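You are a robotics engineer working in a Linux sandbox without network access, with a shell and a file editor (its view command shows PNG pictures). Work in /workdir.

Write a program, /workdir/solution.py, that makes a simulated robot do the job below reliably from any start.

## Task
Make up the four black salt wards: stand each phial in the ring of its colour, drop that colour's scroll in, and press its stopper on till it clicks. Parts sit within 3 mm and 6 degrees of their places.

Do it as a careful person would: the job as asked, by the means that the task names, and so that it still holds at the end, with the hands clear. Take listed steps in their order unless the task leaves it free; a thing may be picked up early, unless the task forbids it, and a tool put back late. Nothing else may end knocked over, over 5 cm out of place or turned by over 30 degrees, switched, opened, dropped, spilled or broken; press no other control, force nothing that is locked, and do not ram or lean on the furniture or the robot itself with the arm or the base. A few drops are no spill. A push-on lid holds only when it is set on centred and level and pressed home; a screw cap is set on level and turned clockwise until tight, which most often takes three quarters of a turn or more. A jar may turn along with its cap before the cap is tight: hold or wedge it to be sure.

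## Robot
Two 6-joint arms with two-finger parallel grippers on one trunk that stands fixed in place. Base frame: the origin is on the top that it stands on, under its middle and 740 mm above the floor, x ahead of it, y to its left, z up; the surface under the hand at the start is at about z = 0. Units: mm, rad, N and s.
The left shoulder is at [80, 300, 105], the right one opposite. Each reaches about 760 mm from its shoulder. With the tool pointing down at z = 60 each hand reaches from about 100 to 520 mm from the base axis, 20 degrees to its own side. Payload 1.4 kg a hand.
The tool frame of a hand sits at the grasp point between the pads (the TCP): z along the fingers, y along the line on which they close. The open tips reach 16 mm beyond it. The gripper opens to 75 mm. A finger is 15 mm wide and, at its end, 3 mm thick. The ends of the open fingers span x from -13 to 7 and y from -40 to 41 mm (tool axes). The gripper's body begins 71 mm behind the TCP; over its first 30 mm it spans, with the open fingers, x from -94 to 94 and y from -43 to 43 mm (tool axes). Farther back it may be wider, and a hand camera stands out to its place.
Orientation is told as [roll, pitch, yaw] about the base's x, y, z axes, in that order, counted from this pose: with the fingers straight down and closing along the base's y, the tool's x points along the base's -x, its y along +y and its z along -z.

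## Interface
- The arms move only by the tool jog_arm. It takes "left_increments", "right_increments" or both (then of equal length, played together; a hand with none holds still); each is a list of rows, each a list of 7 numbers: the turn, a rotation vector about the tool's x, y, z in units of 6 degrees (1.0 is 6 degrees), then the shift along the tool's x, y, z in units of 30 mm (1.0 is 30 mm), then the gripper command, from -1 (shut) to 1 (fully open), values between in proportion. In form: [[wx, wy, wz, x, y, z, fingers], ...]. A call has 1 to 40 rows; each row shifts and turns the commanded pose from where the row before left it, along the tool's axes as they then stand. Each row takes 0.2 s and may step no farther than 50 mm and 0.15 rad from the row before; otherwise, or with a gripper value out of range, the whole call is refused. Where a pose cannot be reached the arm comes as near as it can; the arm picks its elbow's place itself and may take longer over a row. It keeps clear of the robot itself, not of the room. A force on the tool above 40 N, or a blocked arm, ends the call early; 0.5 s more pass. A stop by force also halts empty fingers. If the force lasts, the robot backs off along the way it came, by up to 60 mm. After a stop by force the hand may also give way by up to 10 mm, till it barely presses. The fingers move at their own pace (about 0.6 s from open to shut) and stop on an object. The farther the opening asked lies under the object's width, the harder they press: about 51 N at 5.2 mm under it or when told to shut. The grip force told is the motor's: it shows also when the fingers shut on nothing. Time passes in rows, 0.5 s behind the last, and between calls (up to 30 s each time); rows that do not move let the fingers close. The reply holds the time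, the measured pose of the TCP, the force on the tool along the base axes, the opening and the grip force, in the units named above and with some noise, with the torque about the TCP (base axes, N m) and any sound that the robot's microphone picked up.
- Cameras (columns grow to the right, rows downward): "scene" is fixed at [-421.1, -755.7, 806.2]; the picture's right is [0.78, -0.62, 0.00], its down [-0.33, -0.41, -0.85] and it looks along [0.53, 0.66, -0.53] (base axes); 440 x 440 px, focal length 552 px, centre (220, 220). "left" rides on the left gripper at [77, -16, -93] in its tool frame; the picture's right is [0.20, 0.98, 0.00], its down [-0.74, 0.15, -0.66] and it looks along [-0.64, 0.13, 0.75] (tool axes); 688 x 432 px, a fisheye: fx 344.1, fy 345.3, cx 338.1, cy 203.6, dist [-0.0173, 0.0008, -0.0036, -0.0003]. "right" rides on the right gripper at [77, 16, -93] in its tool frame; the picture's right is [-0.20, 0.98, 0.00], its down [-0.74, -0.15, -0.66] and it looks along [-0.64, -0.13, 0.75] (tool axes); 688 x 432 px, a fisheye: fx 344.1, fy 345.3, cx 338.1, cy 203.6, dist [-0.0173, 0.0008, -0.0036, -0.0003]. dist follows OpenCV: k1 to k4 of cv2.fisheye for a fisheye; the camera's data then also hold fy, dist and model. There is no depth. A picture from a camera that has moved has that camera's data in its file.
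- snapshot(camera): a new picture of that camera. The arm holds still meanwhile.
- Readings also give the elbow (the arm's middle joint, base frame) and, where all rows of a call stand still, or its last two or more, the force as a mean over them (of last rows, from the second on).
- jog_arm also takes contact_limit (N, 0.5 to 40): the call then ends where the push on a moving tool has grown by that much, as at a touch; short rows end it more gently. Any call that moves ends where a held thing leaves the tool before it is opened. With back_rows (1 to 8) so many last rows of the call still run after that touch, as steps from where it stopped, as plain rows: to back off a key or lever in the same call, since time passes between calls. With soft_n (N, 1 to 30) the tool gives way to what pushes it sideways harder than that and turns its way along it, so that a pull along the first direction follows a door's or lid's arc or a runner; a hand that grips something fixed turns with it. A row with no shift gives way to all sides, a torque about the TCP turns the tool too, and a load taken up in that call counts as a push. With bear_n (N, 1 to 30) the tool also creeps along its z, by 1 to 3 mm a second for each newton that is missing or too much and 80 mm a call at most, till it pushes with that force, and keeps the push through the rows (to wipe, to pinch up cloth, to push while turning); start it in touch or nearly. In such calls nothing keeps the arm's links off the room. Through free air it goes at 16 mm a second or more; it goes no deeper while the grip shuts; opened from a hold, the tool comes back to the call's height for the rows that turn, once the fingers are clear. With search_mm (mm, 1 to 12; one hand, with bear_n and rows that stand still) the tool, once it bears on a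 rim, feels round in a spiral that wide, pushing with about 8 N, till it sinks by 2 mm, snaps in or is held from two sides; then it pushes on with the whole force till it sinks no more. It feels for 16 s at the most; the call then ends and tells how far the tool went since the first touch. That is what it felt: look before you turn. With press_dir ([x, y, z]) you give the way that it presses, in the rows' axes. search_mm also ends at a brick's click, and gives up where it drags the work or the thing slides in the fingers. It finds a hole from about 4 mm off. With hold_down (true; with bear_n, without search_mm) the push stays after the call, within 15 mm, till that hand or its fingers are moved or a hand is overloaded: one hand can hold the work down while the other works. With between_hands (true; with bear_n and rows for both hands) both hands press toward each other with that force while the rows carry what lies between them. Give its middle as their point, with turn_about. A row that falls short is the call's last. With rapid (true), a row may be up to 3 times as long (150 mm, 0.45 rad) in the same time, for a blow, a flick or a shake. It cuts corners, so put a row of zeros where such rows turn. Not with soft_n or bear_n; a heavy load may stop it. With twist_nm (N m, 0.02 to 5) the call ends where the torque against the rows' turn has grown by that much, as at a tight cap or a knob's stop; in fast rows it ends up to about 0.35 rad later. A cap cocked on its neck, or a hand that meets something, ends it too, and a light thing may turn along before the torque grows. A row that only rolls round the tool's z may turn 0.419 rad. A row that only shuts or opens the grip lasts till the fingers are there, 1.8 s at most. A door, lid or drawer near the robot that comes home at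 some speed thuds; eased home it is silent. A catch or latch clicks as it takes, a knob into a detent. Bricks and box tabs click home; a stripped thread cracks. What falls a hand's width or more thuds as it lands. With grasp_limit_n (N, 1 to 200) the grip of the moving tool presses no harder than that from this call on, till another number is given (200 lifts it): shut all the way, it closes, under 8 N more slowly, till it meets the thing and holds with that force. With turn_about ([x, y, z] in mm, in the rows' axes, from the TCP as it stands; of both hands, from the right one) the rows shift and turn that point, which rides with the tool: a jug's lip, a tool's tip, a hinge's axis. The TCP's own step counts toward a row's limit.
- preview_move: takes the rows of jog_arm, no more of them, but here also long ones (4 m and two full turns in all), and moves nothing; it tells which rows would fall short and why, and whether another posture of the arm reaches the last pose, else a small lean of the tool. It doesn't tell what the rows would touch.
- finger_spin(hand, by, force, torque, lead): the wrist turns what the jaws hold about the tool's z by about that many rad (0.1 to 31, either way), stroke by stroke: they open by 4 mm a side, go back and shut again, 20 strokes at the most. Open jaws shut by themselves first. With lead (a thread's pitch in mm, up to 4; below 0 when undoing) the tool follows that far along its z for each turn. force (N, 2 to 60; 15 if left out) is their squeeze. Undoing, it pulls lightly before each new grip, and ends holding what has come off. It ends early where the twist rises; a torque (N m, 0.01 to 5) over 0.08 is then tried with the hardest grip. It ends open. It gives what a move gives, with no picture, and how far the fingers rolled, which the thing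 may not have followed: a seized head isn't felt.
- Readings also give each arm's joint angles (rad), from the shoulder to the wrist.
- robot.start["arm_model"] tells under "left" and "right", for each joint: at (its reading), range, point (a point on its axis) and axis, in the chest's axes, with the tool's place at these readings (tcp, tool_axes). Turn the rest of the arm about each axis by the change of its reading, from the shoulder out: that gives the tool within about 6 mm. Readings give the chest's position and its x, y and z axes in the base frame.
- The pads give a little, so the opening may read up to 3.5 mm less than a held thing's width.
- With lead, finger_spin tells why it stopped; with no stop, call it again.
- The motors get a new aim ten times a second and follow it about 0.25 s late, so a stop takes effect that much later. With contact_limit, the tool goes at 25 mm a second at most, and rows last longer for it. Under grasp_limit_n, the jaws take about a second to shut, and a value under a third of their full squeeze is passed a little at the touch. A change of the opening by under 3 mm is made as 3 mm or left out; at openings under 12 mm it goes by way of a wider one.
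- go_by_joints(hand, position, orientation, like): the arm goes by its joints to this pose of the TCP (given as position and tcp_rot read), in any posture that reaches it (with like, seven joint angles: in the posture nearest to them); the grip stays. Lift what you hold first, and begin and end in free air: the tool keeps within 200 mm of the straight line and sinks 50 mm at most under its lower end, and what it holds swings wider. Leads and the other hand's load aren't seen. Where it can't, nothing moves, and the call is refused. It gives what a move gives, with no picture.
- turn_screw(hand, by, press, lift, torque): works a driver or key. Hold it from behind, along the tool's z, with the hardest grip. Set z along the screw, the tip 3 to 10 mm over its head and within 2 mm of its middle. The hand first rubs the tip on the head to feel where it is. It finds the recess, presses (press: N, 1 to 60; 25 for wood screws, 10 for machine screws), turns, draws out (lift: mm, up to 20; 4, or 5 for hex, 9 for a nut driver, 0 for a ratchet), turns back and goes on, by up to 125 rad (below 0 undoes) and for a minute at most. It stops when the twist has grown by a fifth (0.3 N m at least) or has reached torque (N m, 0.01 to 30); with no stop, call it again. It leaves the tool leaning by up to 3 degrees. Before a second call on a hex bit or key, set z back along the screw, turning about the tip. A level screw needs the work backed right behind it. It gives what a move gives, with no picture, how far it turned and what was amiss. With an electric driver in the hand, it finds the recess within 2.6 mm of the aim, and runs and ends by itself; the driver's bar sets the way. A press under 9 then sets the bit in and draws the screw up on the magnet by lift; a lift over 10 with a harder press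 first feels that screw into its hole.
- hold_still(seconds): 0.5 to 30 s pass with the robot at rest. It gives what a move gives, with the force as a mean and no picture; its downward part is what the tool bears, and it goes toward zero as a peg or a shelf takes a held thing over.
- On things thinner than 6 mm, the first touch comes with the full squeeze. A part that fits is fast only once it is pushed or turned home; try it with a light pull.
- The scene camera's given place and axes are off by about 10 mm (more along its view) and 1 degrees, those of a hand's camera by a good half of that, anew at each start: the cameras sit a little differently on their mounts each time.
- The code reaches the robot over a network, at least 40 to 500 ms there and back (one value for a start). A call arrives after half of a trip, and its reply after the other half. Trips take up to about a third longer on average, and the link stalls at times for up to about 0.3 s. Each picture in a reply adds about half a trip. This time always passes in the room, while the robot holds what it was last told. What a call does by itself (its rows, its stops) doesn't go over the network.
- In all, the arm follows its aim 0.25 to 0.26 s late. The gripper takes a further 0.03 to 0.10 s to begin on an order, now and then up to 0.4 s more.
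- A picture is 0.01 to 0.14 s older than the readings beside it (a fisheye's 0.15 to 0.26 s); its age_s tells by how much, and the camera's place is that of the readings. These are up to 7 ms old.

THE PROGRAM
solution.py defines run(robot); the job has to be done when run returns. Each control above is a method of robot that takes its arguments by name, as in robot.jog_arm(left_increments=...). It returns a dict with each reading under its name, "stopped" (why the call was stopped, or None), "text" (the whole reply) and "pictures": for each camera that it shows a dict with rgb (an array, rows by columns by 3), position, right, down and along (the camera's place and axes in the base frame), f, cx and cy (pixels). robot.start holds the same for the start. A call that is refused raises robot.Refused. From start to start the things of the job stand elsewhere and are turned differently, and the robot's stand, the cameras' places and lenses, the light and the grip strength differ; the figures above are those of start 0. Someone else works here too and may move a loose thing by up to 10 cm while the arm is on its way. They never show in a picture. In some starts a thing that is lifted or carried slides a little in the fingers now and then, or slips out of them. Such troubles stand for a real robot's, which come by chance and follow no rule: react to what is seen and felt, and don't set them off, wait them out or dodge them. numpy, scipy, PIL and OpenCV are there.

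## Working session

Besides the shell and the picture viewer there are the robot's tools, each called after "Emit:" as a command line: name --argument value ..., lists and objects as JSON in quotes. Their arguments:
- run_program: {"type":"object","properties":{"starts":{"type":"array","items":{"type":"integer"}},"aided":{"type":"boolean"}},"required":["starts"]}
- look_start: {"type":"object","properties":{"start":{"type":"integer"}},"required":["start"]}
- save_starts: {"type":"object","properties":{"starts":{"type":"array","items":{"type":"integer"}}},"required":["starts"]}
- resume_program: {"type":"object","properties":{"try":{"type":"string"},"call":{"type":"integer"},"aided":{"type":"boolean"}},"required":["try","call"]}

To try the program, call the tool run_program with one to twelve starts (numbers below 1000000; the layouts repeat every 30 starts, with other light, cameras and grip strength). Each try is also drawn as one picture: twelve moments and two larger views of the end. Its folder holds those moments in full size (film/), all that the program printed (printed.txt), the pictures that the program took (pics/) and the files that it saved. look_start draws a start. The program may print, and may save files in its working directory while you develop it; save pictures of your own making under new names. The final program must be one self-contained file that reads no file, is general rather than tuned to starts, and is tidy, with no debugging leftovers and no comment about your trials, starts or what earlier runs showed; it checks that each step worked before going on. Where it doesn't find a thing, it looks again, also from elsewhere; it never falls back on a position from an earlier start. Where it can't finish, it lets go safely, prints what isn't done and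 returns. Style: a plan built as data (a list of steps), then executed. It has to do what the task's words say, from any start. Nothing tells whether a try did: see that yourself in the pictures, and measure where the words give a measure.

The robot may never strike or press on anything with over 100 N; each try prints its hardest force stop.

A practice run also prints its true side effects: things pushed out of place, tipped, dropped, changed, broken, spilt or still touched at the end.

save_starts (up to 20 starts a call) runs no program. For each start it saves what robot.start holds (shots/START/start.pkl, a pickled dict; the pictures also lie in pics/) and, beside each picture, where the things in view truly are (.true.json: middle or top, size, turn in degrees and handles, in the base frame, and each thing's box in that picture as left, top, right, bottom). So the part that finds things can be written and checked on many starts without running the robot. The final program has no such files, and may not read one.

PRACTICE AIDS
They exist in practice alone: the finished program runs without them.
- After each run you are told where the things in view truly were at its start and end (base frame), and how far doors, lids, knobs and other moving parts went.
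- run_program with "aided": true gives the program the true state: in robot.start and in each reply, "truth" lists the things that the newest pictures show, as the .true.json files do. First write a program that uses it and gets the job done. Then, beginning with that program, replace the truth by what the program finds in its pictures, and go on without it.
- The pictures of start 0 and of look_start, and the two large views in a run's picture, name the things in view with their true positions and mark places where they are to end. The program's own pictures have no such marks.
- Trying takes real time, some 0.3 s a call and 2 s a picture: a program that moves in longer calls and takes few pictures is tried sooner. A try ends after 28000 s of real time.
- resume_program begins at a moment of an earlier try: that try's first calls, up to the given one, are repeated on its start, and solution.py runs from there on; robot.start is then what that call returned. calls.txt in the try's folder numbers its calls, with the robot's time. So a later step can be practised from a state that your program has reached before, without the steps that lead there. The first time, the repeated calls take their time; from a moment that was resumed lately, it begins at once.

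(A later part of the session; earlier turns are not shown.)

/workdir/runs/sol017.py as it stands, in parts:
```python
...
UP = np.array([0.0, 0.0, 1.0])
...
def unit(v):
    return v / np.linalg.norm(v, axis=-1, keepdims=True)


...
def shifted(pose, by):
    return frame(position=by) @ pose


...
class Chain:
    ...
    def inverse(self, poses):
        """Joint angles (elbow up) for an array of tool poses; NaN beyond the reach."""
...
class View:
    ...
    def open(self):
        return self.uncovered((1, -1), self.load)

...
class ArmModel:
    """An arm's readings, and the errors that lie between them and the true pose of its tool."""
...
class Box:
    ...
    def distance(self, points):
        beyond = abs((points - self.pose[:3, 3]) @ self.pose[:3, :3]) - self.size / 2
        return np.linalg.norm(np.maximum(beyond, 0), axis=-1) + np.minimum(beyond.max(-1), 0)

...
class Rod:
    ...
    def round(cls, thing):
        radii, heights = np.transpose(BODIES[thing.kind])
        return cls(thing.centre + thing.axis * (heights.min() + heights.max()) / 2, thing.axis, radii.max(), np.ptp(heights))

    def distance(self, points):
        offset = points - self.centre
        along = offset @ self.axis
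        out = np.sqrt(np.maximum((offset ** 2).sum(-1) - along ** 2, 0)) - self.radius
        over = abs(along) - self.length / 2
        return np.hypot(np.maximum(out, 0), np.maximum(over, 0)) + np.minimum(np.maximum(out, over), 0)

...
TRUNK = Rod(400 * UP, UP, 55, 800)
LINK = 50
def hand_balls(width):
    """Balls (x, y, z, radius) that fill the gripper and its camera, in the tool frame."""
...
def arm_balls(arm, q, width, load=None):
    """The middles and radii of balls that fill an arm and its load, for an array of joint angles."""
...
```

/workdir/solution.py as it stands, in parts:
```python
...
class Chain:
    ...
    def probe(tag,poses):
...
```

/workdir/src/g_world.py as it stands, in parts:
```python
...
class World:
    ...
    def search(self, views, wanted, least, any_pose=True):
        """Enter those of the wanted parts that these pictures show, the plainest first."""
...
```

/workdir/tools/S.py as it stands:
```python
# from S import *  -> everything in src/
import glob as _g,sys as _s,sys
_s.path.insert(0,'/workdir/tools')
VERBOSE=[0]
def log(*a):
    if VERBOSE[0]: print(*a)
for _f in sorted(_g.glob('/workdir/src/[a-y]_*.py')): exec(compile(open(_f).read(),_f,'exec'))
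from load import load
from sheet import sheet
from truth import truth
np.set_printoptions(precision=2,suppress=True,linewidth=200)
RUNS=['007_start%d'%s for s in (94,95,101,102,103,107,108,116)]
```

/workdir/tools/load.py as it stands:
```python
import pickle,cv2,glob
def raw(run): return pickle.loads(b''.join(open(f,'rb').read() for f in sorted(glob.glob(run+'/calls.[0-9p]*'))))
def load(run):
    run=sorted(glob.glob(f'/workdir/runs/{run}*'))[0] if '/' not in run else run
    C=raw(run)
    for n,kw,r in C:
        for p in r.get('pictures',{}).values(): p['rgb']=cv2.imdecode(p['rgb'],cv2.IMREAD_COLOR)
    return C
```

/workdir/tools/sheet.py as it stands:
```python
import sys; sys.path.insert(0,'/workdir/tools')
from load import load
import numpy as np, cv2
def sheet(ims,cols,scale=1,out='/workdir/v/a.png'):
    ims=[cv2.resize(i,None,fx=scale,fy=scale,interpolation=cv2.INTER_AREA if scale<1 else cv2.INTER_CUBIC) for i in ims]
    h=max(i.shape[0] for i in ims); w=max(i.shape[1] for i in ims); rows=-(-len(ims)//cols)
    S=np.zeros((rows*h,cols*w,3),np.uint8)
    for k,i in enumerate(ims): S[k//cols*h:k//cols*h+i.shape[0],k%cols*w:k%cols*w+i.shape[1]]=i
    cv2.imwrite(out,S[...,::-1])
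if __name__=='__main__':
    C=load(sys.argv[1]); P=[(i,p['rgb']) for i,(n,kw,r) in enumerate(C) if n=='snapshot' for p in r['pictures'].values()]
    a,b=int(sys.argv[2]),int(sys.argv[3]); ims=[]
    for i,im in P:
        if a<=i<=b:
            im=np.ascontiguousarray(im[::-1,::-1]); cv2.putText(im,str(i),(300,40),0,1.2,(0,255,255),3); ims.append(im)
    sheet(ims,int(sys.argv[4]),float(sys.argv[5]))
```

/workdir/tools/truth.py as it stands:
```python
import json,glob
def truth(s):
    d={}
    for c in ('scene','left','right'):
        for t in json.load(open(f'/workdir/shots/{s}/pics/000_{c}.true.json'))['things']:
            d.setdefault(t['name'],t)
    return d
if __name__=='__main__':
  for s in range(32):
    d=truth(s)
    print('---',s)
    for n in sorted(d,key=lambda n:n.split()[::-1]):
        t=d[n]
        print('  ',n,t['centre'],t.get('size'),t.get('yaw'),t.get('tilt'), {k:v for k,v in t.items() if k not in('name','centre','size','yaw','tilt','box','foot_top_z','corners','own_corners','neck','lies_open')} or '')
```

```bash
cd /workdir && cp runs/sol017.py solution.py && cd tools && cat > t46.py <<'E'
from S import *
import pickle,re,collections
st,out=pickle.load(open('../runs/018_start0/probe.pkl','rb'))
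arm=ArmModel('left',st); ch=arm.chain
if __name__=='__main__':
    print(ch.base,ch.points.round(),ch.limits.T)
    c=collections.Counter(); ex={}
    for tag,P,r in out:
        k=re.sub(r'[-0-9.]+','N',r['text'])[:160]; c[k]+=1; ex[k]=(tag,len(P),r)
    for k,n in c.most_common(9): print(n,str(ex[k])[:700])
E
python3 t46.py
```

```text
[ 59.9 300.    0. ] [[ 60. 300.  64.]
 [ 80. 300. 105.]
 [193. 299. 344.]
 [445. 297. 349.]
 [483. 296. 274.]
 [443. 296. 240.]] [[-2.58 -1.54  0.45 -1.54  0.03 -2.06]
 [ 3.02  2.06  3.05  1.54  3.11  2.06]]
65 (('other', 0, 0, 110, 70), 7, {'stopped': None, 'text': 'every row is in reach', 'every row is in reach': ''})
25 (('trunk', 30, -50, 20, 40), 39, {'stopped': None, 'text': "left hand would fall short: row 35, 36, 37, 38, 39 (row 35: the arm would meet the robot's body; short by 8.0 mm and 0.017 rad; no clear posture reaches the last pose from here)", 'left hand would fall short': "row 35, 36, 37, 38, 39 (row 35: the arm would meet the robot's body; short by 8.0 mm and 0.017 rad; no clear posture reaches the last pose from here)"})
17 (('trunk', 30, -50, 60, 40), 39, {'stopped': None, 'text': "left hand would fall short: row 36, 37, 38, 39 (row 36: the arm would meet the robot's body; short by 4.0 mm and 0.017 rad; no clear posture reaches the last pose from here)", 'left hand would fall short': "row 36, 37, 38, 39 (row 36: the arm would meet the robot's body; short by 4.0 mm and 0.017 rad; no clear posture reaches the last pose from here)"})
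12 (('trunk', 30, 50, 110, 40), 39, {'stopped': None, 'text': "left hand would fall short: row 34, 35, 36, 37, 38, 39 (row 34: the arm would meet the robot's body; short by 8.0 mm and 0.017 rad; no clear posture reaches the last pose from here)", 'left hand would fall short': "row 34, 35, 36, 37, 38, 39 (row 34: the arm would meet the robot's body; short by 8.0 mm and 0.017 rad; no clear posture reaches the last pose from here)"})
9 (('trunk', 0, 0, 110, 70), 39, {'stopped': None, 'text': "left hand would fall short: row 1, 2, 3, 4, 5, 6, 7, 8, 9, 10, 11, 12, 13, 14, 15, 16, 17, 18, 19, 20, 21, 22, 23, 24, 25, 26, 27, 28, 29, 30, 31, 32, 33, 34, 35, 36, 37, 38, 39 (row 1: the arm would meet the robot's body; short by 52.0 mm and 0.175 rad; no clear posture reaches the last pose from here)", 'left hand would fall short': "row 1, 2, 3, 4, 5, 6, 7, 8, 9, 10, 11, 12, 13, 14, 15, 16, 17, 18, 19, 20, 21, 22, 23, 24, 25, 26, 27, 28, 29, 30, 31, 32, 33, 34, 35, 36, 37, 38, 39 (row 1: the arm would meet the robot's body; short by 52.0 mm and 0.175 rad; no clear posture reaches the last pose from here)"})
8 (('trunk', 30, -50, 110, 40), 39, {'stopped': None, 'text': "left hand would fall short: row 39 (row 39: the arm would meet the robot's body; short by 5.0 mm and 0.017 rad; no clear posture reaches the last pose from here; it does with the tool turned by [-0.227, 0.07, 0.087] rad about the base axes)", 'left hand would fall short': "row 39 (row 39: the arm would meet the robot's body; short by 5.0 mm and 0.017 rad; no clear posture reaches the last pose from here; it does with the tool turned by [-0.227, 0.07, 0.087] rad about the base axes)"})
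6 (('own', 60, 45, 70), 33, {'stopped': None, 'text': "left hand would fall short: row 32, 33 (row 32: the arm would meet the robot's body; short by 5.0 mm and 0.0 rad; no clear posture reaches the last pose from here; it does with the tool turned by [-0.192, 0.192, 0.0] rad about the base axes)", 'left hand would fall short': "row 32, 33 (row 32: the arm would meet the robot's body; short by 5.0 mm and 0.0 rad; no clear posture reaches the last pose from here; it does with the tool turned by [-0.192, 0.192, 0.0] rad about the base axes)"})
6 (('trunk', 30, -50, 110, 10), 39, {'stopped': None, 'text': "left hand would fall short: row 37, 38, 39 (row 37: the arm would meet the robot's body; short by 9.0 mm and 0.035 rad; no clear posture reaches the last pose from here; it does with the tool turned by [-0.157, 0.209, 0.0] rad about the base axes)", 'left hand would fall short': "row 37, 38, 39 (row 37: the arm would meet the robot's body; short by 9.0 mm and 0.035 rad; no clear posture reaches the last pose from here; it does with the tool turned by [-0.157, 0.209, 0.0] rad about the base axes)"})
6 (('trunk', 0, 0, 60, 40), 39, {'stopped': None, 'text': "left hand would fall short: row 28, 29, 30, 31, 32, 33, 34, 35, 36, 37, 38, 39 (row 28: the arm would meet the robot's body; short by 6.0 mm and 0.017 rad; no clear posture reaches the last pose from here)", 'left hand would fall short': "row 28, 29, 30, 31, 32, 33, 34, 35, 36, 37, 38, 39 (row 28: the arm would meet the robot's body; short by 6.0 mm and 0.017 rad; no clear posture reaches the last pose from here)"})
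```

```bash
cd /workdir/tools && cat > t47.py <<'E'
from t46 import *
arm.errors=np.zeros((5,6)); B=[]
def parts(pose,w=45):
    q=ch.inverse(pose[None]); m,r=arm_balls(arm,q,w); m=m[0]; h=r!=LINK
    up=np.linalg.norm(m[:,None]-m[None,~h][:,:4],axis=-1).min(-1)-40
    D=dict(upper=up,ped=Rod(ch.base+55*UP,UP,66,130).distance(m),other=Rod(ch.base*[1,-1,1]+55*UP,UP,66,130).distance(m),trunk=TRUNK.distance(m))
    o={}
    for k,d in D.items():
        d=np.where(h|(k in('trunk','other')),d-r,999); i=d.argmin(); o[k]=(d[i],hand_balls(w)[i][:3].round() if h[i] else 'link%d'%(i-h.sum()),m[i].round())
    return o,q[0]
free=[]
for tag,P,r in out:
    m=re.search(r'\(row (\d+): (.*?); short by ([\d.]+)',r['text'])
    n=int(m[1])-1 if m else len(P)
    free+=[(tag,p) for p in P[:max(n-1,0)]]
    if m and n>0 and 'meet' in m[2]:
        pose=shifted(P[n],unit(P[n-1,:3,3]-P[n,:3,3])*float(m[3])); B.append((tag,pose))
if __name__=='__main__':
  for tag,pose in B:
    o,q=parts(pose); k=min(o,key=lambda k:o[k][0])
    if tag[0]!='trunk' or o[k][0]>0: print(tag,k,'%.0f'%o[k][0],o[k][1],o[k][2],'r',round(np.linalg.norm((pose[:3,3]-ch.base)[:2])))
  x=[parts(p)[0]['trunk'][0] for t,p in B if t[0]=='trunk']; print(np.percentile(x,[0,25,50,75,100]))
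  x=[min(o['upper'][0],o['ped'][0]) for o in (parts(p)[0] for t,p in free if t[0]=='own')]; print('free',np.sort(x)[:60:3])
E
python3 t47.py
```

```text
('own', -40, 90, 20) ped 1 [ -8.  34. -57.] [132. 343.  59.] r 107
('own', -40, 90, 70) ped 14 [ -8.  34. -57.] [146. 343. 109.] r 121
('own', -40, -90, 20) ped 3 [ -8. -34. -57.] [134. 257.  59.] r 109
('own', -40, -90, 70) ped 13 [ -8. -34. -57.] [146. 257. 109.] r 121
('own', -30, 0, 20) upper -3 [ 80.  12. -98.] [142. 312. 145.] r 102
('own', -30, -45, 20) upper 8 [ 80. -12. -98.] [147. 306. 145.] r 110
('own', -30, 90, 20) ped 9 [ -8.  34. -57.] [144. 335.  65.] r 119
('own', -30, 90, 70) ped 11 [ -8.  34. -57.] [147. 335. 115.] r 122
('own', -30, -90, 20) ped 5 [ -8. -34. -57.] [140. 265.  65.] r 115
('own', -30, -90, 70) ped 11 [ -8. -34. -57.] [147. 265. 115.] r 122
('own', -20, 0, 20) ped 4 [ 80.  12. -98.] [141. 312. 139.] r 123
('own', -20, -45, 20) ped 7 [ 80. -12. -98.] [143. 321. 139.] r 121
('own', -20, 90, 20) ped 12 [ -8.  34. -57.] [151. 327.  71.] r 126
('own', -20, 90, 70) ped 10 [ -8.  34. -57.] [148. 327. 121.] r 123
('own', -20, -90, 20) ped 9 [ -8. -34. -57.] [147. 273.  71.] r 122
('own', -20, -90, 70) ped 10 [ -8. -34. -57.] [148. 273. 121.] r 123
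('own', -10, 0, 20) ped -2 [ 80.  12. -98.] [141. 312. 130.] r 143
('own', -10, 0, 70) upper -12 [ 80.  12. -98.] [109. 312. 180.] r 111
('own', -10, 45, 120) ped 11 [ 5. 24. 15.] [138. 312. 106.] r 100
('own', -10, -45, 20) ped -4 [ 80. -12. -98.] [131. 335. 130.] r 123
('own', -10, -45, 120) ped 11 [  5. -24.  15.] [138. 288. 106.] r 100
('own', -10, 90, 20) ped 13 [ -8.  34. -57.] [154. 318.  75.] r 129
('own', -10, 90, 70) ped 10 [ -8.  34. -57.] [150. 318. 125.] r 125
('own', -10, 90, 120) ped 14 [-1. 25. -0.] [143. 301. 120.] r 108
('own', -10, -90, 20) ped 9 [ -8. -34. -57.] [150. 282.  75.] r 125
('own', -10, -90, 70) ped 8 [ -8. -34. -57.] [148. 282. 125.] r 123
('own', -10, -90, 120) ped 12 [ -1. -25.  -0.] [140. 298. 120.] r 106
('own', 0, 0, 20) ped -2 [ 80.  12. -98.] [144. 312. 118.] r 164
('own', 0, 0, 70) upper -1 [ 80.  12. -98.] [117. 312. 168.] r 137
('own', 0, 45, 70) ped 5 [ -8.  34. -57.] [141. 330. 127.] r 100
('own', 0, -45, 20) ped -12 [ 80. -12. -98.] [118. 348. 118.] r 123
('own', 0, -45, 70) ped 7 [ -8. -34. -57.] [143. 270. 127.] r 102
('own', 0, 90, 20) ped 14 [ -8.  34. -57.] [156. 308.  77.] r 131
('own', 0, 90, 70) ped 10 [ -8.  34. -57.] [151. 308. 127.] r 126
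('own', 0, 90, 120) ped 16 [-1. 25. -0.] [145. 301. 121.] r 110
('own', 0, -90, 20) ped 11 [ -8. -34. -57.] [153. 292.  77.] r 128
('own', 0, -90, 70) ped 8 [ -8. -34. -57.] [149. 292. 127.] r 124
('own', 0, -90, 120) ped 14 [ -1. -25.  -0.] [142. 298. 121.] r 108
('own', 10, 0, 20) ped 4 [ 80.  12. -98.] [150. 312. 103.] r 186
('own', 10, 0, 70) ped 12 [ 80.  12. -98.] [127. 312. 153.] r 163
('own', 10, 45, 20) ped -17 [ 80.  12. -98.] [ 97. 241. 103.] r 113
('own', 10, 45, 70) ped 5 [ -8.  34. -57.] [143. 323. 128.] r 109
('own', 10, -45, 20) ped -8 [ 80. -12. -98.] [113. 359. 103.] r 129
('own', 10, -45, 70) ped 6 [ -8. -34. -57.] [145. 277. 128.] r 111
('own', 10, 90, 20) ped 15 [ -8.  34. -57.] [157. 298.  78.] r 132
('own', 10, 90, 70) ped 10 [ -8.  34. -57.] [151. 298. 128.] r 126
('own', 10, 90, 120) ped 18 [-1. 25. -0.] [146. 301. 121.] r 112
('own', 10, -90, 20) ped 14 [ -8. -34. -57.] [156. 302.  78.] r 131
('own', 10, -90, 70) ped 10 [ -8. -34. -57.] [151. 302. 128.] r 126
('own', 10, -90, 120) ped 17 [ -1. -25.  -0.] [145. 299. 121.] r 111
('own', 20, 0, 20) ped 5 [ 80.  12. -98.] [151. 312.  85.] r 200
('own', 20, 0, 70) ped -2 [ 80.  12. -98.] [136. 312. 135.] r 185
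('own', 20, 0, 120) upper -13 [ 80.  12. -98.] [ 63. 312. 185.] r 112
('own', 20, 45, 20) ped -9 [ 80.  12. -98.] [ 98. 232.  85.] r 123
('own', 20, 45, 70) ped -4 [ 80.  12. -98.] [ 91. 232. 135.] r 116
('own', 20, -45, 20) ped -10 [ 80. -12. -98.] [ 96. 368.  85.] r 121
('own', 20, -45, 70) ped -3 [ 80. -12. -98.] [ 94. 368. 135.] r 119
('own', 20, 90, 20) ped 15 [-32.  34. -57.] [157. 311.  85.] r 132
('own', 20, 90, 70) ped 10 [ -8.  34. -57.] [151. 288. 126.] r 126
('own', 20, -90, 20) ped 15 [-32. -34. -57.] [157. 289.  85.] r 132
('own', 20, -90, 70) ped 10 [ -8. -34. -57.] [151. 312. 126.] r 126
('own', 30, 0, 20) ped 1 [ 80.  12. -98.] [147. 312.  65.] r 205
('own', 30, 0, 70) ped 5 [ 80.  12. -98.] [152. 312. 115.] r 210
('own', 30, 0, 120) upper 15 [ 80.  12. -98.] [109. 312. 165.] r 167
('own', 30, 45, 20) ped -5 [ 80.  12. -98.] [ 92. 225.  65.] r 124
('own', 30, 45, 70) ped -5 [ 80.  12. -98.] [ 92. 225. 115.] r 124
('own', 30, -45, 20) ped 2 [ 80. -12. -98.] [107. 375.  65.] r 139
('own', 30, -45, 70) ped -3 [ 80. -12. -98.] [ 97. 375. 115.] r 129
('own', 30, 90, 20) ped 13 [-32.  34. -57.] [156. 299.  85.] r 131
('own', 30, 90, 70) ped 9 [ -8.  34. -57.] [149. 278. 123.] r 124
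('own', 30, -90, 20) ped 15 [-32. -34. -57.] [157. 301.  85.] r 132
('own', 30, -90, 70) ped 10 [ -8. -34. -57.] [150. 322. 123.] r 125
('own', 40, 0, 20) ped -18 [ 80.  12. -98.] [128. 312.  44.] r 192
('own', 40, 0, 70) ped 8 [ 80.  12. -98.] [155. 312.  94.] r 219
('own', 40, 0, 120) ped 5 [ 80.  12. -98.] [135. 312. 144.] r 199
('own', 40, 45, 20) ped -2 [ -8.  34. -57.] [141. 303.  69.] r 127
('own', 40, 45, 70) ped 1 [ 80.  12. -98.] [ 99. 221.  94.] r 135
('own', 40, -45, 20) ped 19 [ 80. -12. -98.] [131. 379.  44.] r 167
('own', 40, -45, 70) ped 2 [ 80. -12. -98.] [100. 379.  94.] r 136
('own', 50, 0, 20) ped -19 [ 80.  12. -98.] [126. 312.  22.] r 193
('own', 50, 0, 70) ped 5 [ 80.  12. -98.] [151. 312.  72.] r 218
('own', 50, 0, 120) ped 6 [ 80.  12. -98.] [152. 312. 122.] r 219
('own', 50, 45, 20) ped -6 [ -44.    0. -135.] [137. 247. 140.] r 130
('own', 50, 45, 70) ped 5 [ 80.  12. -98.] [104. 219.  72.] r 142
('own', 50, -45, 20) ped 17 [ 80. -12. -98.] [126. 381.  22.] r 164
('own', 50, -45, 70) ped 5 [ 80. -12. -98.] [104. 381.  72.] r 142
('own', 60, 0, 70) ped -13 [ 80.  12. -98.] [133. 312.  50.] r 198
('own', 60, 0, 120) ped 12 [ 80.  12. -98.] [158. 312. 100.] r 223
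('own', 60, 45, 70) ped 8 [ 80.  12. -98.] [112. 220.  50.] r 149
('own', 60, -45, 20) ped -3 [ -44.    0. -135.] [137. 367. 126.] r 144
('own', 60, -45, 70) ped 19 [ 80. -12. -98.] [130. 380.  50.] r 167
('own', 70, 0, 70) ped 6 [  38.    0. -122.] [146. 300.  76.] r 214
('own', 70, 0, 120) ped 3 [  38.    0. -122.] [142. 300. 126.] r 210
('other', 20, 0, 20, 40) other 21 [-80. -34. -57.] [ 157. -262.  101.] r 514
('other', 30, 50, 20, 40) trunk 11 link4 [110.  36. 283.] r 508
('other', 30, -50, 20, 40) other -4 [-80. -34. -57.] [  99. -232.  109.] r 531
('other', 20, 0, 60, 40) trunk 31 link4 [132.  33. 288.] r 506
('other', 30, 50, 60, 40) trunk 15 link4 [112.  42. 297.] r 505
('other', 30, -50, 60, 40) other 22 [-80. -34. -57.] [ 110. -224.  149.] r 524
('other', 20, 0, 110, 40) trunk 43 link4 [143.  40. 302.] r 497
('other', 30, 50, 110, 40) trunk 26 link4 [121.  49. 313.] r 496
('other', 30, -50, 110, 40) trunk 44 link4 [145.  33. 295.] r 513
('other', 20, 0, 20, 70) trunk -9 link5 [ 95.  12. 292.] r 453
('other', 30, -50, 20, 70) other -4 [-80.  34. -57.] [  99. -232.  109.] r 481
('other', 0, 0, 20, 70) trunk -1 link4 [102.  19. 272.] r 429
('other', 20, 0, 60, 70) trunk -14 link5 [ 91.  -3. 309.] r 471
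('other', 30, -50, 60, 70) trunk 6 link5 [111.   1. 307.] r 480
('other', 0, 0, 60, 70) trunk -1 link4 [102.  18. 281.] r 429
('other', 20, 0, 110, 70) trunk -23 link4 [ 80.  20. 295.] r 503
('other', 30, 50, 110, 70) trunk -41 link5 [ 64.  -9. 329.] r 485
('other', 30, -50, 110, 70) trunk 5 link5 [110.  -5. 329.] r 485
[-82.65 -55.94 -42.11 -16.59 144.16]
free [-22.99 -14.51 -12.32 -10.05  -9.37  -7.79  -6.98  -6.25  -4.78  -4.26  -3.79  -2.74  -1.9   -1.43  -1.04  -0.73  -0.45  -0.22   0.34   1.01]
```

```bash
cd /workdir; wc -l src/*.py; ls runs | tail -30
```

```text
    21 src/a_head.py
   142 src/b_geom.py
   103 src/c_camera.py
   131 src/d_things.py
   256 src/e_view.py
   148 src/f_model.py
   321 src/g_world.py
   134 src/h_space.py
   126 src/i_arm.py
   219 src/j_plan.py
   320 src/k_job.py
    66 src/z_run.py
  1987 total
015_start1
015_start12
015_start17
015_start18
015_start5
015_start8
016_start12
016_start17
016_start18
016_start5
017_start0
017_start10
017_start11
017_start14
017_start15
017_start6
017_start7
017_start9
018_start0
sol009.py
sol011.py
sol012.py
sol014.py
sol015.py
sol016.py
sol017.py
src_ctx3
src_ctx5
src_ctx6
src_ctx7a
```

```bash
cd /workdir; cat src/a_head.py src/b_geom.py src/h_space.py src/i_arm.py
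```

```text
"""Make up the four black salt wards.

The hand cameras survey the table, and the same pictures calibrate the arms. Each step of the plan then
looks for its part, picks it, sets it in its place and checks the outcome.
"""
import contextlib
import itertools
from dataclasses import dataclass, replace
from functools import cached_property

import cv2
import numpy as np
from scipy import sparse
from scipy.optimize import least_squares
from scipy.spatial import cKDTree
from scipy.spatial.transform import Rotation

HANDS = ("left", "right")
COLOURS = ("red", "green", "blue", "yellow")
UP = np.array([0.0, 0.0, 1.0])
DEG = np.pi / 180
# ---------------------------------------------------------------- geometry

def unit(v):
    return v / np.linalg.norm(v, axis=-1, keepdims=True)


def wrap(angle):
    return (angle + np.pi) % (2 * np.pi) - np.pi


def skew(v):
    return np.cross(np.eye(3), np.asarray(v, float)[..., None, :])


def turn(vector):
    """Rotation matrices of rotation vectors."""
    k = skew(vector)
    angle = np.linalg.norm(vector, axis=-1)[..., None, None] + 1e-12
    return np.eye(3) + np.sin(angle) / angle * k + (1 - np.cos(angle)) / angle ** 2 * (k @ k)


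def rotvec(matrix):
    return Rotation.from_matrix(matrix).as_rotvec()


def frame(rotation=np.eye(3), position=np.zeros(3)):
    """Homogeneous poses of rotations and positions."""
    rotation, position = np.asarray(rotation), np.asarray(position)
    pose = np.zeros(np.broadcast_shapes(rotation.shape[:-2], position.shape[:-1]) + (4, 4))
    pose[..., :3, :3], pose[..., :3, 3], pose[..., 3, 3] = rotation, position, 1
    return pose


def apply(pose, points):
    return points @ np.swapaxes(pose[..., :3, :3], -1, -2) + (pose[..., None, :3, 3] if pose.ndim > 2 else pose[:3, 3])


def shifted(pose, by):
    return frame(position=by) @ pose


def between(start, end, pace, swing):
    """Poses on the straight way from one pose to another, at most so many mm and rad apart."""
    shift, twist = end[:3, 3] - start[:3, 3], rotvec(end[:3, :3] @ start[:3, :3].T)
    shares = np.linspace(0, 1, int(max(np.linalg.norm(shift) / pace, np.linalg.norm(twist) / swing)) + 2)[1:, None]
    return frame(turn(shares * twist) @ start[:3, :3], start[:3, 3] + shares * shift)


def across(axis):
    """Two unit vectors at right angles to each other and to the axis."""
    x, y, z = axis
    p, q, r = (z, 0, -x) if abs(y) < 0.9 else (0, -z, y)
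    return np.array([[p, q, r], [y * r - z * q, z * p - x * r, x * q - y * p]]) / (p * p + q * q + r * r) ** 0.5


def bearing(angle):
    return np.stack([np.cos(angle), np.sin(angle), np.zeros_like(angle)], -1)


def angle_about(axis, start, end):
    sine = (np.cross(start, end) * axis).sum(-1)
    return np.arctan2(sine, (start * end).sum(-1) - (start * axis).sum(-1) * (end * axis).sum(-1))


def align(start, end):
    """The least rotation that takes one direction into another."""
    normal = np.cross(start, end)
    return turn(normal * np.arctan2(np.linalg.norm(normal), start @ end) / (np.linalg.norm(normal) + 1e-12))


def attitude(heading, lean, axis=UP):
    """Tool axes for fingers that point down the axis, face the heading about it and lean forward."""
    heading, lean = np.asarray(heading, float)[..., None], np.asarray(lean, float)[..., None]
    about = np.column_stack([*across(axis), axis])
    return about @ turn(heading * UP) @ turn(lean * [0, -1, 0]) @ np.diag([-1.0, 1, -1])


class Chain:
    """An arm's nominal kinematics: a waist, three parallel pitch joints and a two-joint wrist."""

    MASSES = np.array([0.0, 1.4, 1.0, 0.45, 0.4, 0.7])

    def __init__(self, model, chest):
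        self.used = [i for i, axis in enumerate(model["axis"]) if any(axis)]
        self.home = np.array(model["at"])[self.used]
        self.limits = np.array(model["range"])[self.used]
        self.points = np.array(model["point"])[self.used] + chest
        self.axes = unit(np.array(model["axis"])[self.used])
        self.tcp = frame(turn(rotvec(np.transpose(model["tool_axes"]))), np.add(model["tcp"], chest))
        self.wrist = self.points[4] + self.axes[4] * (self.axes[4] @ (self.points[5] - self.points[4]))
        self.base = self.points[0] * [1, 1, 0]
        upper, fore = np.diff(self.points[1:4], axis=0)
        straight = self.home[2] + angle_about(self.axes[2], fore, upper)
        self.limits[2, 0] = max(self.limits[2, 0], straight + 12 * DEG)

    def forward(self, q):
        """Tool poses, joint points and joint axes at these joint angles."""
        turns = turn((q - self.home)[..., None] * self.axes)
        steps = frame(turns, self.points - np.einsum("...ij,...j->...i", turns, self.points))
        links = np.stack(list(itertools.accumulate(np.moveaxis(steps, -3, 0), np.matmul)), -3)
        points = np.einsum("...ij,...j->...i", links[..., :3, :3], self.points) + links[..., :3, 3]
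        return links[..., 5, :, :] @ self.tcp, points, np.einsum("...ij,...j->...i", links[..., :3, :3], self.axes)

    def inverse(self, poses):
        """Joint angles (elbow up) for an array of tool poses; NaN beyond the reach."""
        motion = poses @ np.linalg.inv(self.tcp)
        normal = self.axes[1]
        outward = np.cross(normal, UP)
        wrist = motion[:, :3, :3] @ self.wrist + motion[:, :3, 3] - self.base
        waist = angle_about(self.axes[0], outward, wrist)
        rest = turn(-waist[:, None] * self.axes[0]) @ motion[:, :3, :3]
        cross_axis = np.cross(normal, rest @ self.axes[5]) * np.sign(np.cross(normal, self.axes[5]) @ self.axes[4])
        pitch = angle_about(normal, self.axes[4], cross_axis)
        rest = turn(-pitch[:, None] * normal) @ rest
        side = angle_about(self.axes[4], self.axes[5], rest @ self.axes[5])
        rest = turn(-side[:, None] * self.axes[4]) @ rest
        roll = angle_about(self.axes[5], self.axes[4], rest @ self.axes[4])
        shoulder, elbow, tip, hub = (np.vstack([self.points[1:4], self.wrist]) - self.base) @ (outward + 1j * UP)
        upper, fore = elbow - shoulder, tip - elbow
        span = np.hypot(wrist[:, 0], wrist[:, 1]) + 1j * wrist[:, 2] + (tip - hub) * np.exp(-1j * pitch) - shoulder
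        cosine = (abs(upper) ** 2 + abs(span) ** 2 - abs(fore) ** 2) / (2 * abs(upper) * abs(span))
        with np.errstate(invalid="ignore"):
            raised = abs(upper) * unit(span[:, None])[:, 0] * np.exp(1j * np.arccos(cosine))
            first, second = np.angle(upper / raised), np.angle(fore / (span - raised))
        return wrap(self.home + np.column_stack([waist, first, second - first, pitch - second, side, roll]))

    def slack(self, q):
        """How far the joints are from their nearest stop (rad); below zero where there is no solution."""
        return np.nan_to_num(np.minimum(q - self.limits[:, 0], self.limits[:, 1] - q).min(-1), nan=-1)

    def gravity(self, q):
        """Rough torques (N m) that the arm's own weight puts on its joints."""
        tool, points, axes = self.forward(q)
        ends = np.concatenate([points[..., 1:, :], tool[..., None, :3, 3]], -2)
        centres = (points + ends) / 2
        centres[..., 5, :] = tool[..., :3, :3] @ [-40, 0, -90] + tool[..., :3, 3]
        moments = np.cumsum((self.MASSES[:, None] * centres)[..., ::-1, :], -2)[..., ::-1, :]
        levers = moments - np.cumsum(self.MASSES[::-1])[::-1, None] * points
        return (np.cross(levers, -9.81e-3 * UP) * axes).sum(-1)

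    def azimuth(self, point):
        return np.arctan2(point[..., 1] - self.base[1], point[..., 0] - self.base[0])
# ---------------------------------------------------------------- free space

@dataclass
class Box:
    pose: np.ndarray
    size: np.ndarray
    colour = None

    def distance(self, points):
        beyond = abs((points - self.pose[:3, 3]) @ self.pose[:3, :3]) - self.size / 2
        return np.linalg.norm(np.maximum(beyond, 0), axis=-1) + np.minimum(beyond.max(-1), 0)

    def footprint(self, points):
        """The level distance from the box, below zero over it."""
        return Box(self.pose, self.size + 1e4 * UP).distance(points)

    def hides(self, thing, eye):
        beside = self.footprint(thing.centre) > 0 and thing.floor < self.size[2] - 5
        return beside and self.distance(np.linspace(eye, thing.centre * [1, 1, 0], 60)).min() < 5

    def silhouette(self, _):
        corners = np.array([[1, 1, 1], [1, -1, 1], [-1, -1, 1], [-1, 1, 1], [1, 1, 1]]) * self.size / 2
        return subdivide(apply(self.pose, corners), [30] * 4)[:, 0]


@dataclass
class Rod:
    centre: np.ndarray
    axis: np.ndarray
    radius: float
    length: float

    @classmethod
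    def round(cls, thing):
        radii, heights = np.transpose(BODIES[thing.kind])
        return cls(thing.centre + thing.axis * (heights.min() + heights.max()) / 2, thing.axis, radii.max(), np.ptp(heights))

    def distance(self, points):
        offset = points - self.centre
        along = offset @ self.axis
        out = np.sqrt(np.maximum((offset ** 2).sum(-1) - along ** 2, 0)) - self.radius
        over = abs(along) - self.length / 2
        return np.hypot(np.maximum(out, 0), np.maximum(over, 0)) + np.minimum(np.maximum(out, over), 0)

    def balls(self):
        reach = max(self.length / 2 - 0.6 * self.radius, 0)
        heights = np.linspace(-reach, reach, int(2 * reach / self.radius) + 2)
        return np.array([[*(self.centre + height * self.axis), self.radius] for height in heights])


TRUNK = Rod(400 * UP, UP, 55, 800)
LINK = 50


def hand_balls(width):
    """Balls (x, y, z, radius) that fill the gripper and its camera, in the tool frame."""
    balls = []
    for z, radius in ((14.6, 1.5), (10.5, 2), (5.5, 2.4), (-0.5, 2.9), (-8, 3.6), (-17, 5), (-29, 7.5), (-44, 11)):
        near, far = 6.3 - radius, -5.4 - 0.9 * (15.6 - z) + 1.3 * radius
        for x in np.linspace(near, far, int((near - far) / max(2 * radius, 6)) + 2):
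            balls += [[x, side * (width / 2 + radius), z, radius] for side in (1, -1)]
    reach = max(30, width / 2 + 12)
    balls += [[x, y, -57, 17] for x in (-80, -56, -32, -8) for y in (-reach, 0, reach)]
    balls += [[-44, 0, -95, 36], [-44, 0, -135, 40], [10, 0, -130, 14], [38, 0, -122, 14], [80, 12, -98, 21], [80, -12, -98, 21]]
    return np.array(balls)


def arm_balls(arm, q, width, load=None):
    """The middles and radii of balls that fill an arm and its load, for an array of joint angles."""
    balls = hand_balls(width) if load is None else np.vstack([hand_balls(width), Rod.round(load).balls()])
    joints = arm.chain.forward(q)[1]
    links = [joints[:, k] + share * (joints[:, k + 1] - joints[:, k]) for k in (1, 2) for share in (0.25, 0.5, 0.75, 1)]
    links = np.stack(links + [joints[:, 4], joints[:, 5]], 1)
    return np.hstack([apply(arm.true_tool(q, 0), balls[:, :3]), links]), np.r_[balls[:, 3], np.full(links.shape[1], LINK)]


def mosaic(views, height):
    """A grid on a level plane, and the two hues of its points."""
    grid = np.stack(np.meshgrid(np.arange(60, 720, 3.0), np.arange(-750, 690, 3.0), [height], indexing="ij"), -1)[:, :, 0]
    layers = []
    for view in views:
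        pixels = np.float32(view.pixels(grid))
        unseen = (sample(view.open, pixels) == 0) | (np.linalg.norm(grid - view.eye, axis=-1) > 560)
        layers.append(np.where(unseen[..., None], np.nan, hues(cv2.remap(view.image, pixels, None, cv2.INTER_LINEAR))))
    layers = np.sort(layers, 0)
    middle = np.maximum(np.isfinite(layers).sum(0, keepdims=True) - 1, 0) // 2
    return grid, *np.moveaxis(np.take_along_axis(layers, middle, 0)[0], -1, 0)


def best_fit(layer, grid, template, yaws):
    """Where a template, a function of the offset from its middle, fits a map best, and how well."""
    steps = np.arange(-75, 76) * (grid[1, 0, 0] - grid[0, 0, 0])
    offsets = np.stack(np.meshgrid(steps, steps, [0], indexing="ij"), -1)[:, :, 0]
    fits = []
    for yaw in yaws:
        kernel = np.float32(template(offsets @ turn(yaw * UP)))
        match = cv2.filter2D(np.float32(layer), -1, kernel / kernel[kernel > 0].sum(), borderType=cv2.BORDER_CONSTANT)
        fits.append((match.max(), frame(turn(yaw * UP), grid.reshape(-1, 3)[match.argmax()])))
    return max(fits, key=lambda fit: fit[0])


def border(distance):
    return np.clip(-distance / 2, -1, 1) * (abs(distance) < 10)


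def find_boards(views):
    """The pale boards on the brown table, as far as the pictures show them."""
    grid, redness, yellowness = mosaic(views, BOARD_TOP)
    pale = np.clip((np.nanmedian(redness[yellowness > 0.25]) - redness - 0.06) / 0.06, -1, 1)
    pale = np.nan_to_num(pale) * ((pale < 0) | (yellowness - redness > 0.06))
    found = {}
    for name, size in BOARDS.items():
        score, pose = best_fit(pale, grid, lambda p: border(Box(np.eye(4), size).footprint(p)), np.arange(0, 180, 1.5) * DEG)
        log("   board", name, round(score, 2))  # DBG
        if score > 0.6:
            found[name] = Box(shifted(pose, -UP * size[2] / 2), size)
            pale *= found[name].distance(grid) > 6
    return found


def find_leaflet(views, boxes):
    """The leaflet's sloping front, by the line where the table gives way to paper."""
    grid, _, yellowness = mosaic(views, 0)
    paper = np.nan_to_num(np.clip((np.nanmedian(yellowness[yellowness > 0.22]) - 0.15 - yellowness) / 0.06, -1, 1))
    for box in boxes:
        paper *= box.distance(grid) > 15

    def front(p):
        return (border(-p[..., 0]) + 0.15 * (abs(p[..., 0] - 45) < 45)) * (abs(p[..., 1]) < LEAFLET[1] / 2)

    score, pose = best_fit(paper, grid, front, np.arange(-30, 30) * DEG)
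    log("   leaflet", round(score, 2))  # DBG
    middle = frame(turn([0, LEAFLET_LEAN, 0])) @ frame(position=LEAFLET * [0.5, 0, 0.5])
    return Box(pose @ middle, LEAFLET) if score > 0.3 else None
# ---------------------------------------------------------------- moving an arm

class Setback(Exception):
    """Something did not go as planned."""


class Lost(Setback):
    """Something is not to be found, even in pictures of the whole table."""


class Arm(ArmModel):
    """Moves an arm to true poses, in spite of its joints' softness and friction."""

    STIFFNESS = np.array([80, 80, 80, 10, 10, 10])
    FRICTION = np.array([0.22, 0.4, 0.33, 0.2, 0.25, 0.25]) * DEG
    STILL = 0.05 * DEG
    TOUCH = 8.0

    def __init__(self, robot, hand):
        super().__init__(hand, robot.start)
        self.robot, self.command, self.opening = robot, self.reading, self.width
        self.lead, self.slack = np.zeros((2, 6))
        self.sounds = ""

    @property
    def tool(self):
        return self.true_tool(self.q, self.ways, self.slack)

    @property
    def overhang(self):
        """About how far the load hangs below the fingertips."""
        return 2 * np.linalg.norm(self.load.centre) + 10 if self.load else 0

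    def send(self, poses, **options):
        """Command these poses of the tool, in rows that aren't too long."""
        rows = []
        for start, end in itertools.pairwise([self.command, *poses]):
            for pose in between(start, end, 35, 0.13):
                step, start = np.linalg.inv(start) @ pose, pose
                rows.append((pose, [*rotvec(step[:3, :3]) / (6 * DEG), *step[:3, 3] / 30, min(self.opening / 37.5 - 1, 1)]))
        for batch in itertools.batched(rows, 40):
            reply = self.robot.jog_arm(**{f"{self.hand}_increments": np.array([row for _, row in batch]).tolist()}, **options)
            self.note(reply)
            self.command, self.sounds = batch[-1][0], self.sounds + str(reply.get("heard", ""))
            if "reach" in reply["text"] or "heard" in reply["text"] or reply["stopped"]: log("   TEXT", [l[:170] for l in reply["text"].splitlines() if not l.startswith(("left_", "right_", "chest", "head ", "t:")) and "joints allow" not in l])  # DBG
            if reply["stopped"] or ("out of reach" in reply["text"] and self.force < self.TOUCH):
                self.command, self.lead = self.reading, np.zeros(6)
                raise Setback(f"the {self.hand} arm stopped short: {reply['stopped'] or 'out of reach'}")

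    def follow(self, path, touching=False):
        """Move through these joint readings, leading each joint by what its friction holds back."""
        commands, anchor = [], self.q
        for q in [*path, path[-1]]:
            moved = abs(q - anchor) > self.STILL
            self.lead, anchor = np.where(moved, np.sign(q - anchor), self.lead), np.where(moved, q, anchor)
            commands.append(q + self.lead * self.FRICTION)
        self.send(self.chain.forward(np.array(commands))[0])
        if not touching:
            if self.force > self.TOUCH and np.linalg.norm((self.reading - self.command)[:3, 3]) > 14:
                raise Setback(f"something is in the {self.hand} arm's way")
            # Count the remaining error towards the command, so that the next move makes up for it.
            self.command = self.chain.forward(commands[-1] + 0.6 * (self.q - path[-1]))[0]

    def line(self, start, end, pace=10):
        """Joint readings along the straight way between two true poses, so many mm a row."""
        path = self.joints_for(between(start, end, pace, 0.06), self.ways, self.slack)
        if self.chain.slack(path).min() < 0:
            raise Setback(f"a move is beyond the {self.hand} arm's reach")
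        return path

    def move(self, pose, pace=10, touching=False):
        """Move the tool straight to a true pose."""
        path = self.line(self.tool, pose, pace)
        ways = np.where(abs(path - self.q) > self.STILL, np.sign(path - self.q), self.ways)
        self.follow(path - self.errors[2] * (ways - self.ways), touching)

    def miss(self, pose):
        """How far the lower end of the load, or else the tool, is from where this pose has it."""
        point = self.load.centre - self.load.axis * rest_height(self.load.kind, UP) if self.load else np.zeros(3)
        return apply(self.tool, point) - apply(pose, point)

    def settle(self, pose, tolerance):
        """Come down to a true pose with a run-up in every joint, again and again until it is met."""
        for _ in range(7):
            if np.linalg.norm(self.miss(pose) * [1, 1, 0.25]) < tolerance:
                break
            end, above = self.joints_for(np.array([pose, shifted(pose, 7 * UP)]), self.ways, self.slack)
            if self.chain.slack(np.array([end, above])).min() < 0:
                raise Setback(f"a move is beyond the {self.hand} arm's reach")
            run_up = above - end
            run_up[[0, 4, 5]] = -0.7 * DEG
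            end -= self.errors[2] * (-np.sign(run_up) - self.ways)
            self.follow(end + np.array([1, 1, 0.75, 0.5, 0.25, 0])[:, None] * run_up)
            log("      miss", (self.miss(pose) @ turn(self.chain.azimuth(pose[:3, 3]) * UP)).round(1))  # DBG

    def bear(self, q, force):
        """Press the load straight down with this force, from these joint readings."""
        tool, points, axes = self.chain.forward(q + self.errors[0])
        torques = np.cross(axes, apply(tool, self.load.centre) - points) @ UP * -force / 1000
        start = self.chain.inverse(self.command[None])[0]
        path = np.linspace(start, q + self.lead * self.FRICTION + torques / self.STIFFNESS, 7)[1:]
        if self.chain.slack(path).min() < 0:
            raise Setback(f"the {self.hand} arm cannot press here")
        self.send(self.chain.forward(np.vstack([path, path[-1:]]))[0])

    def grip(self, opening, force=200):
        self.opening = opening
        self.send([self.command], grasp_limit_n=force)

    def snapshot(self):
        return View(self.robot.snapshot(camera=self.hand)["pictures"][self.hand], self)

    def polar(self, azimuth, radius, height, lean, spin=0):
        """The joint angles for a tool pose given round this arm's waist, in mm and degrees."""
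        place = self.chain.base + radius * bearing(azimuth * DEG) + height * UP
        return self.chain.inverse(frame(attitude((azimuth + spin) * DEG, lean * DEG), place)[None])[0]

    def joint_line(self, corners):
        """Rows of joint angles along straight lines between these."""
        path = []
        for start, end in itertools.pairwise(corners):
            tools = self.chain.forward(np.linspace(start, end, 9))[0]
            length = np.linalg.norm(np.diff(tools[:, :3, 3], axis=0), axis=1).max() * 8
            angle = np.linalg.norm(rotvec(tools[1:, :3, :3] @ np.swapaxes(tools[:-1, :3, :3], 1, 2)), axis=1).max() * 8
            path += list(np.linspace(start, end, int(max(length / 28, angle / 0.1, abs(end - start).max() / 0.1)) + 2)[1:])
```

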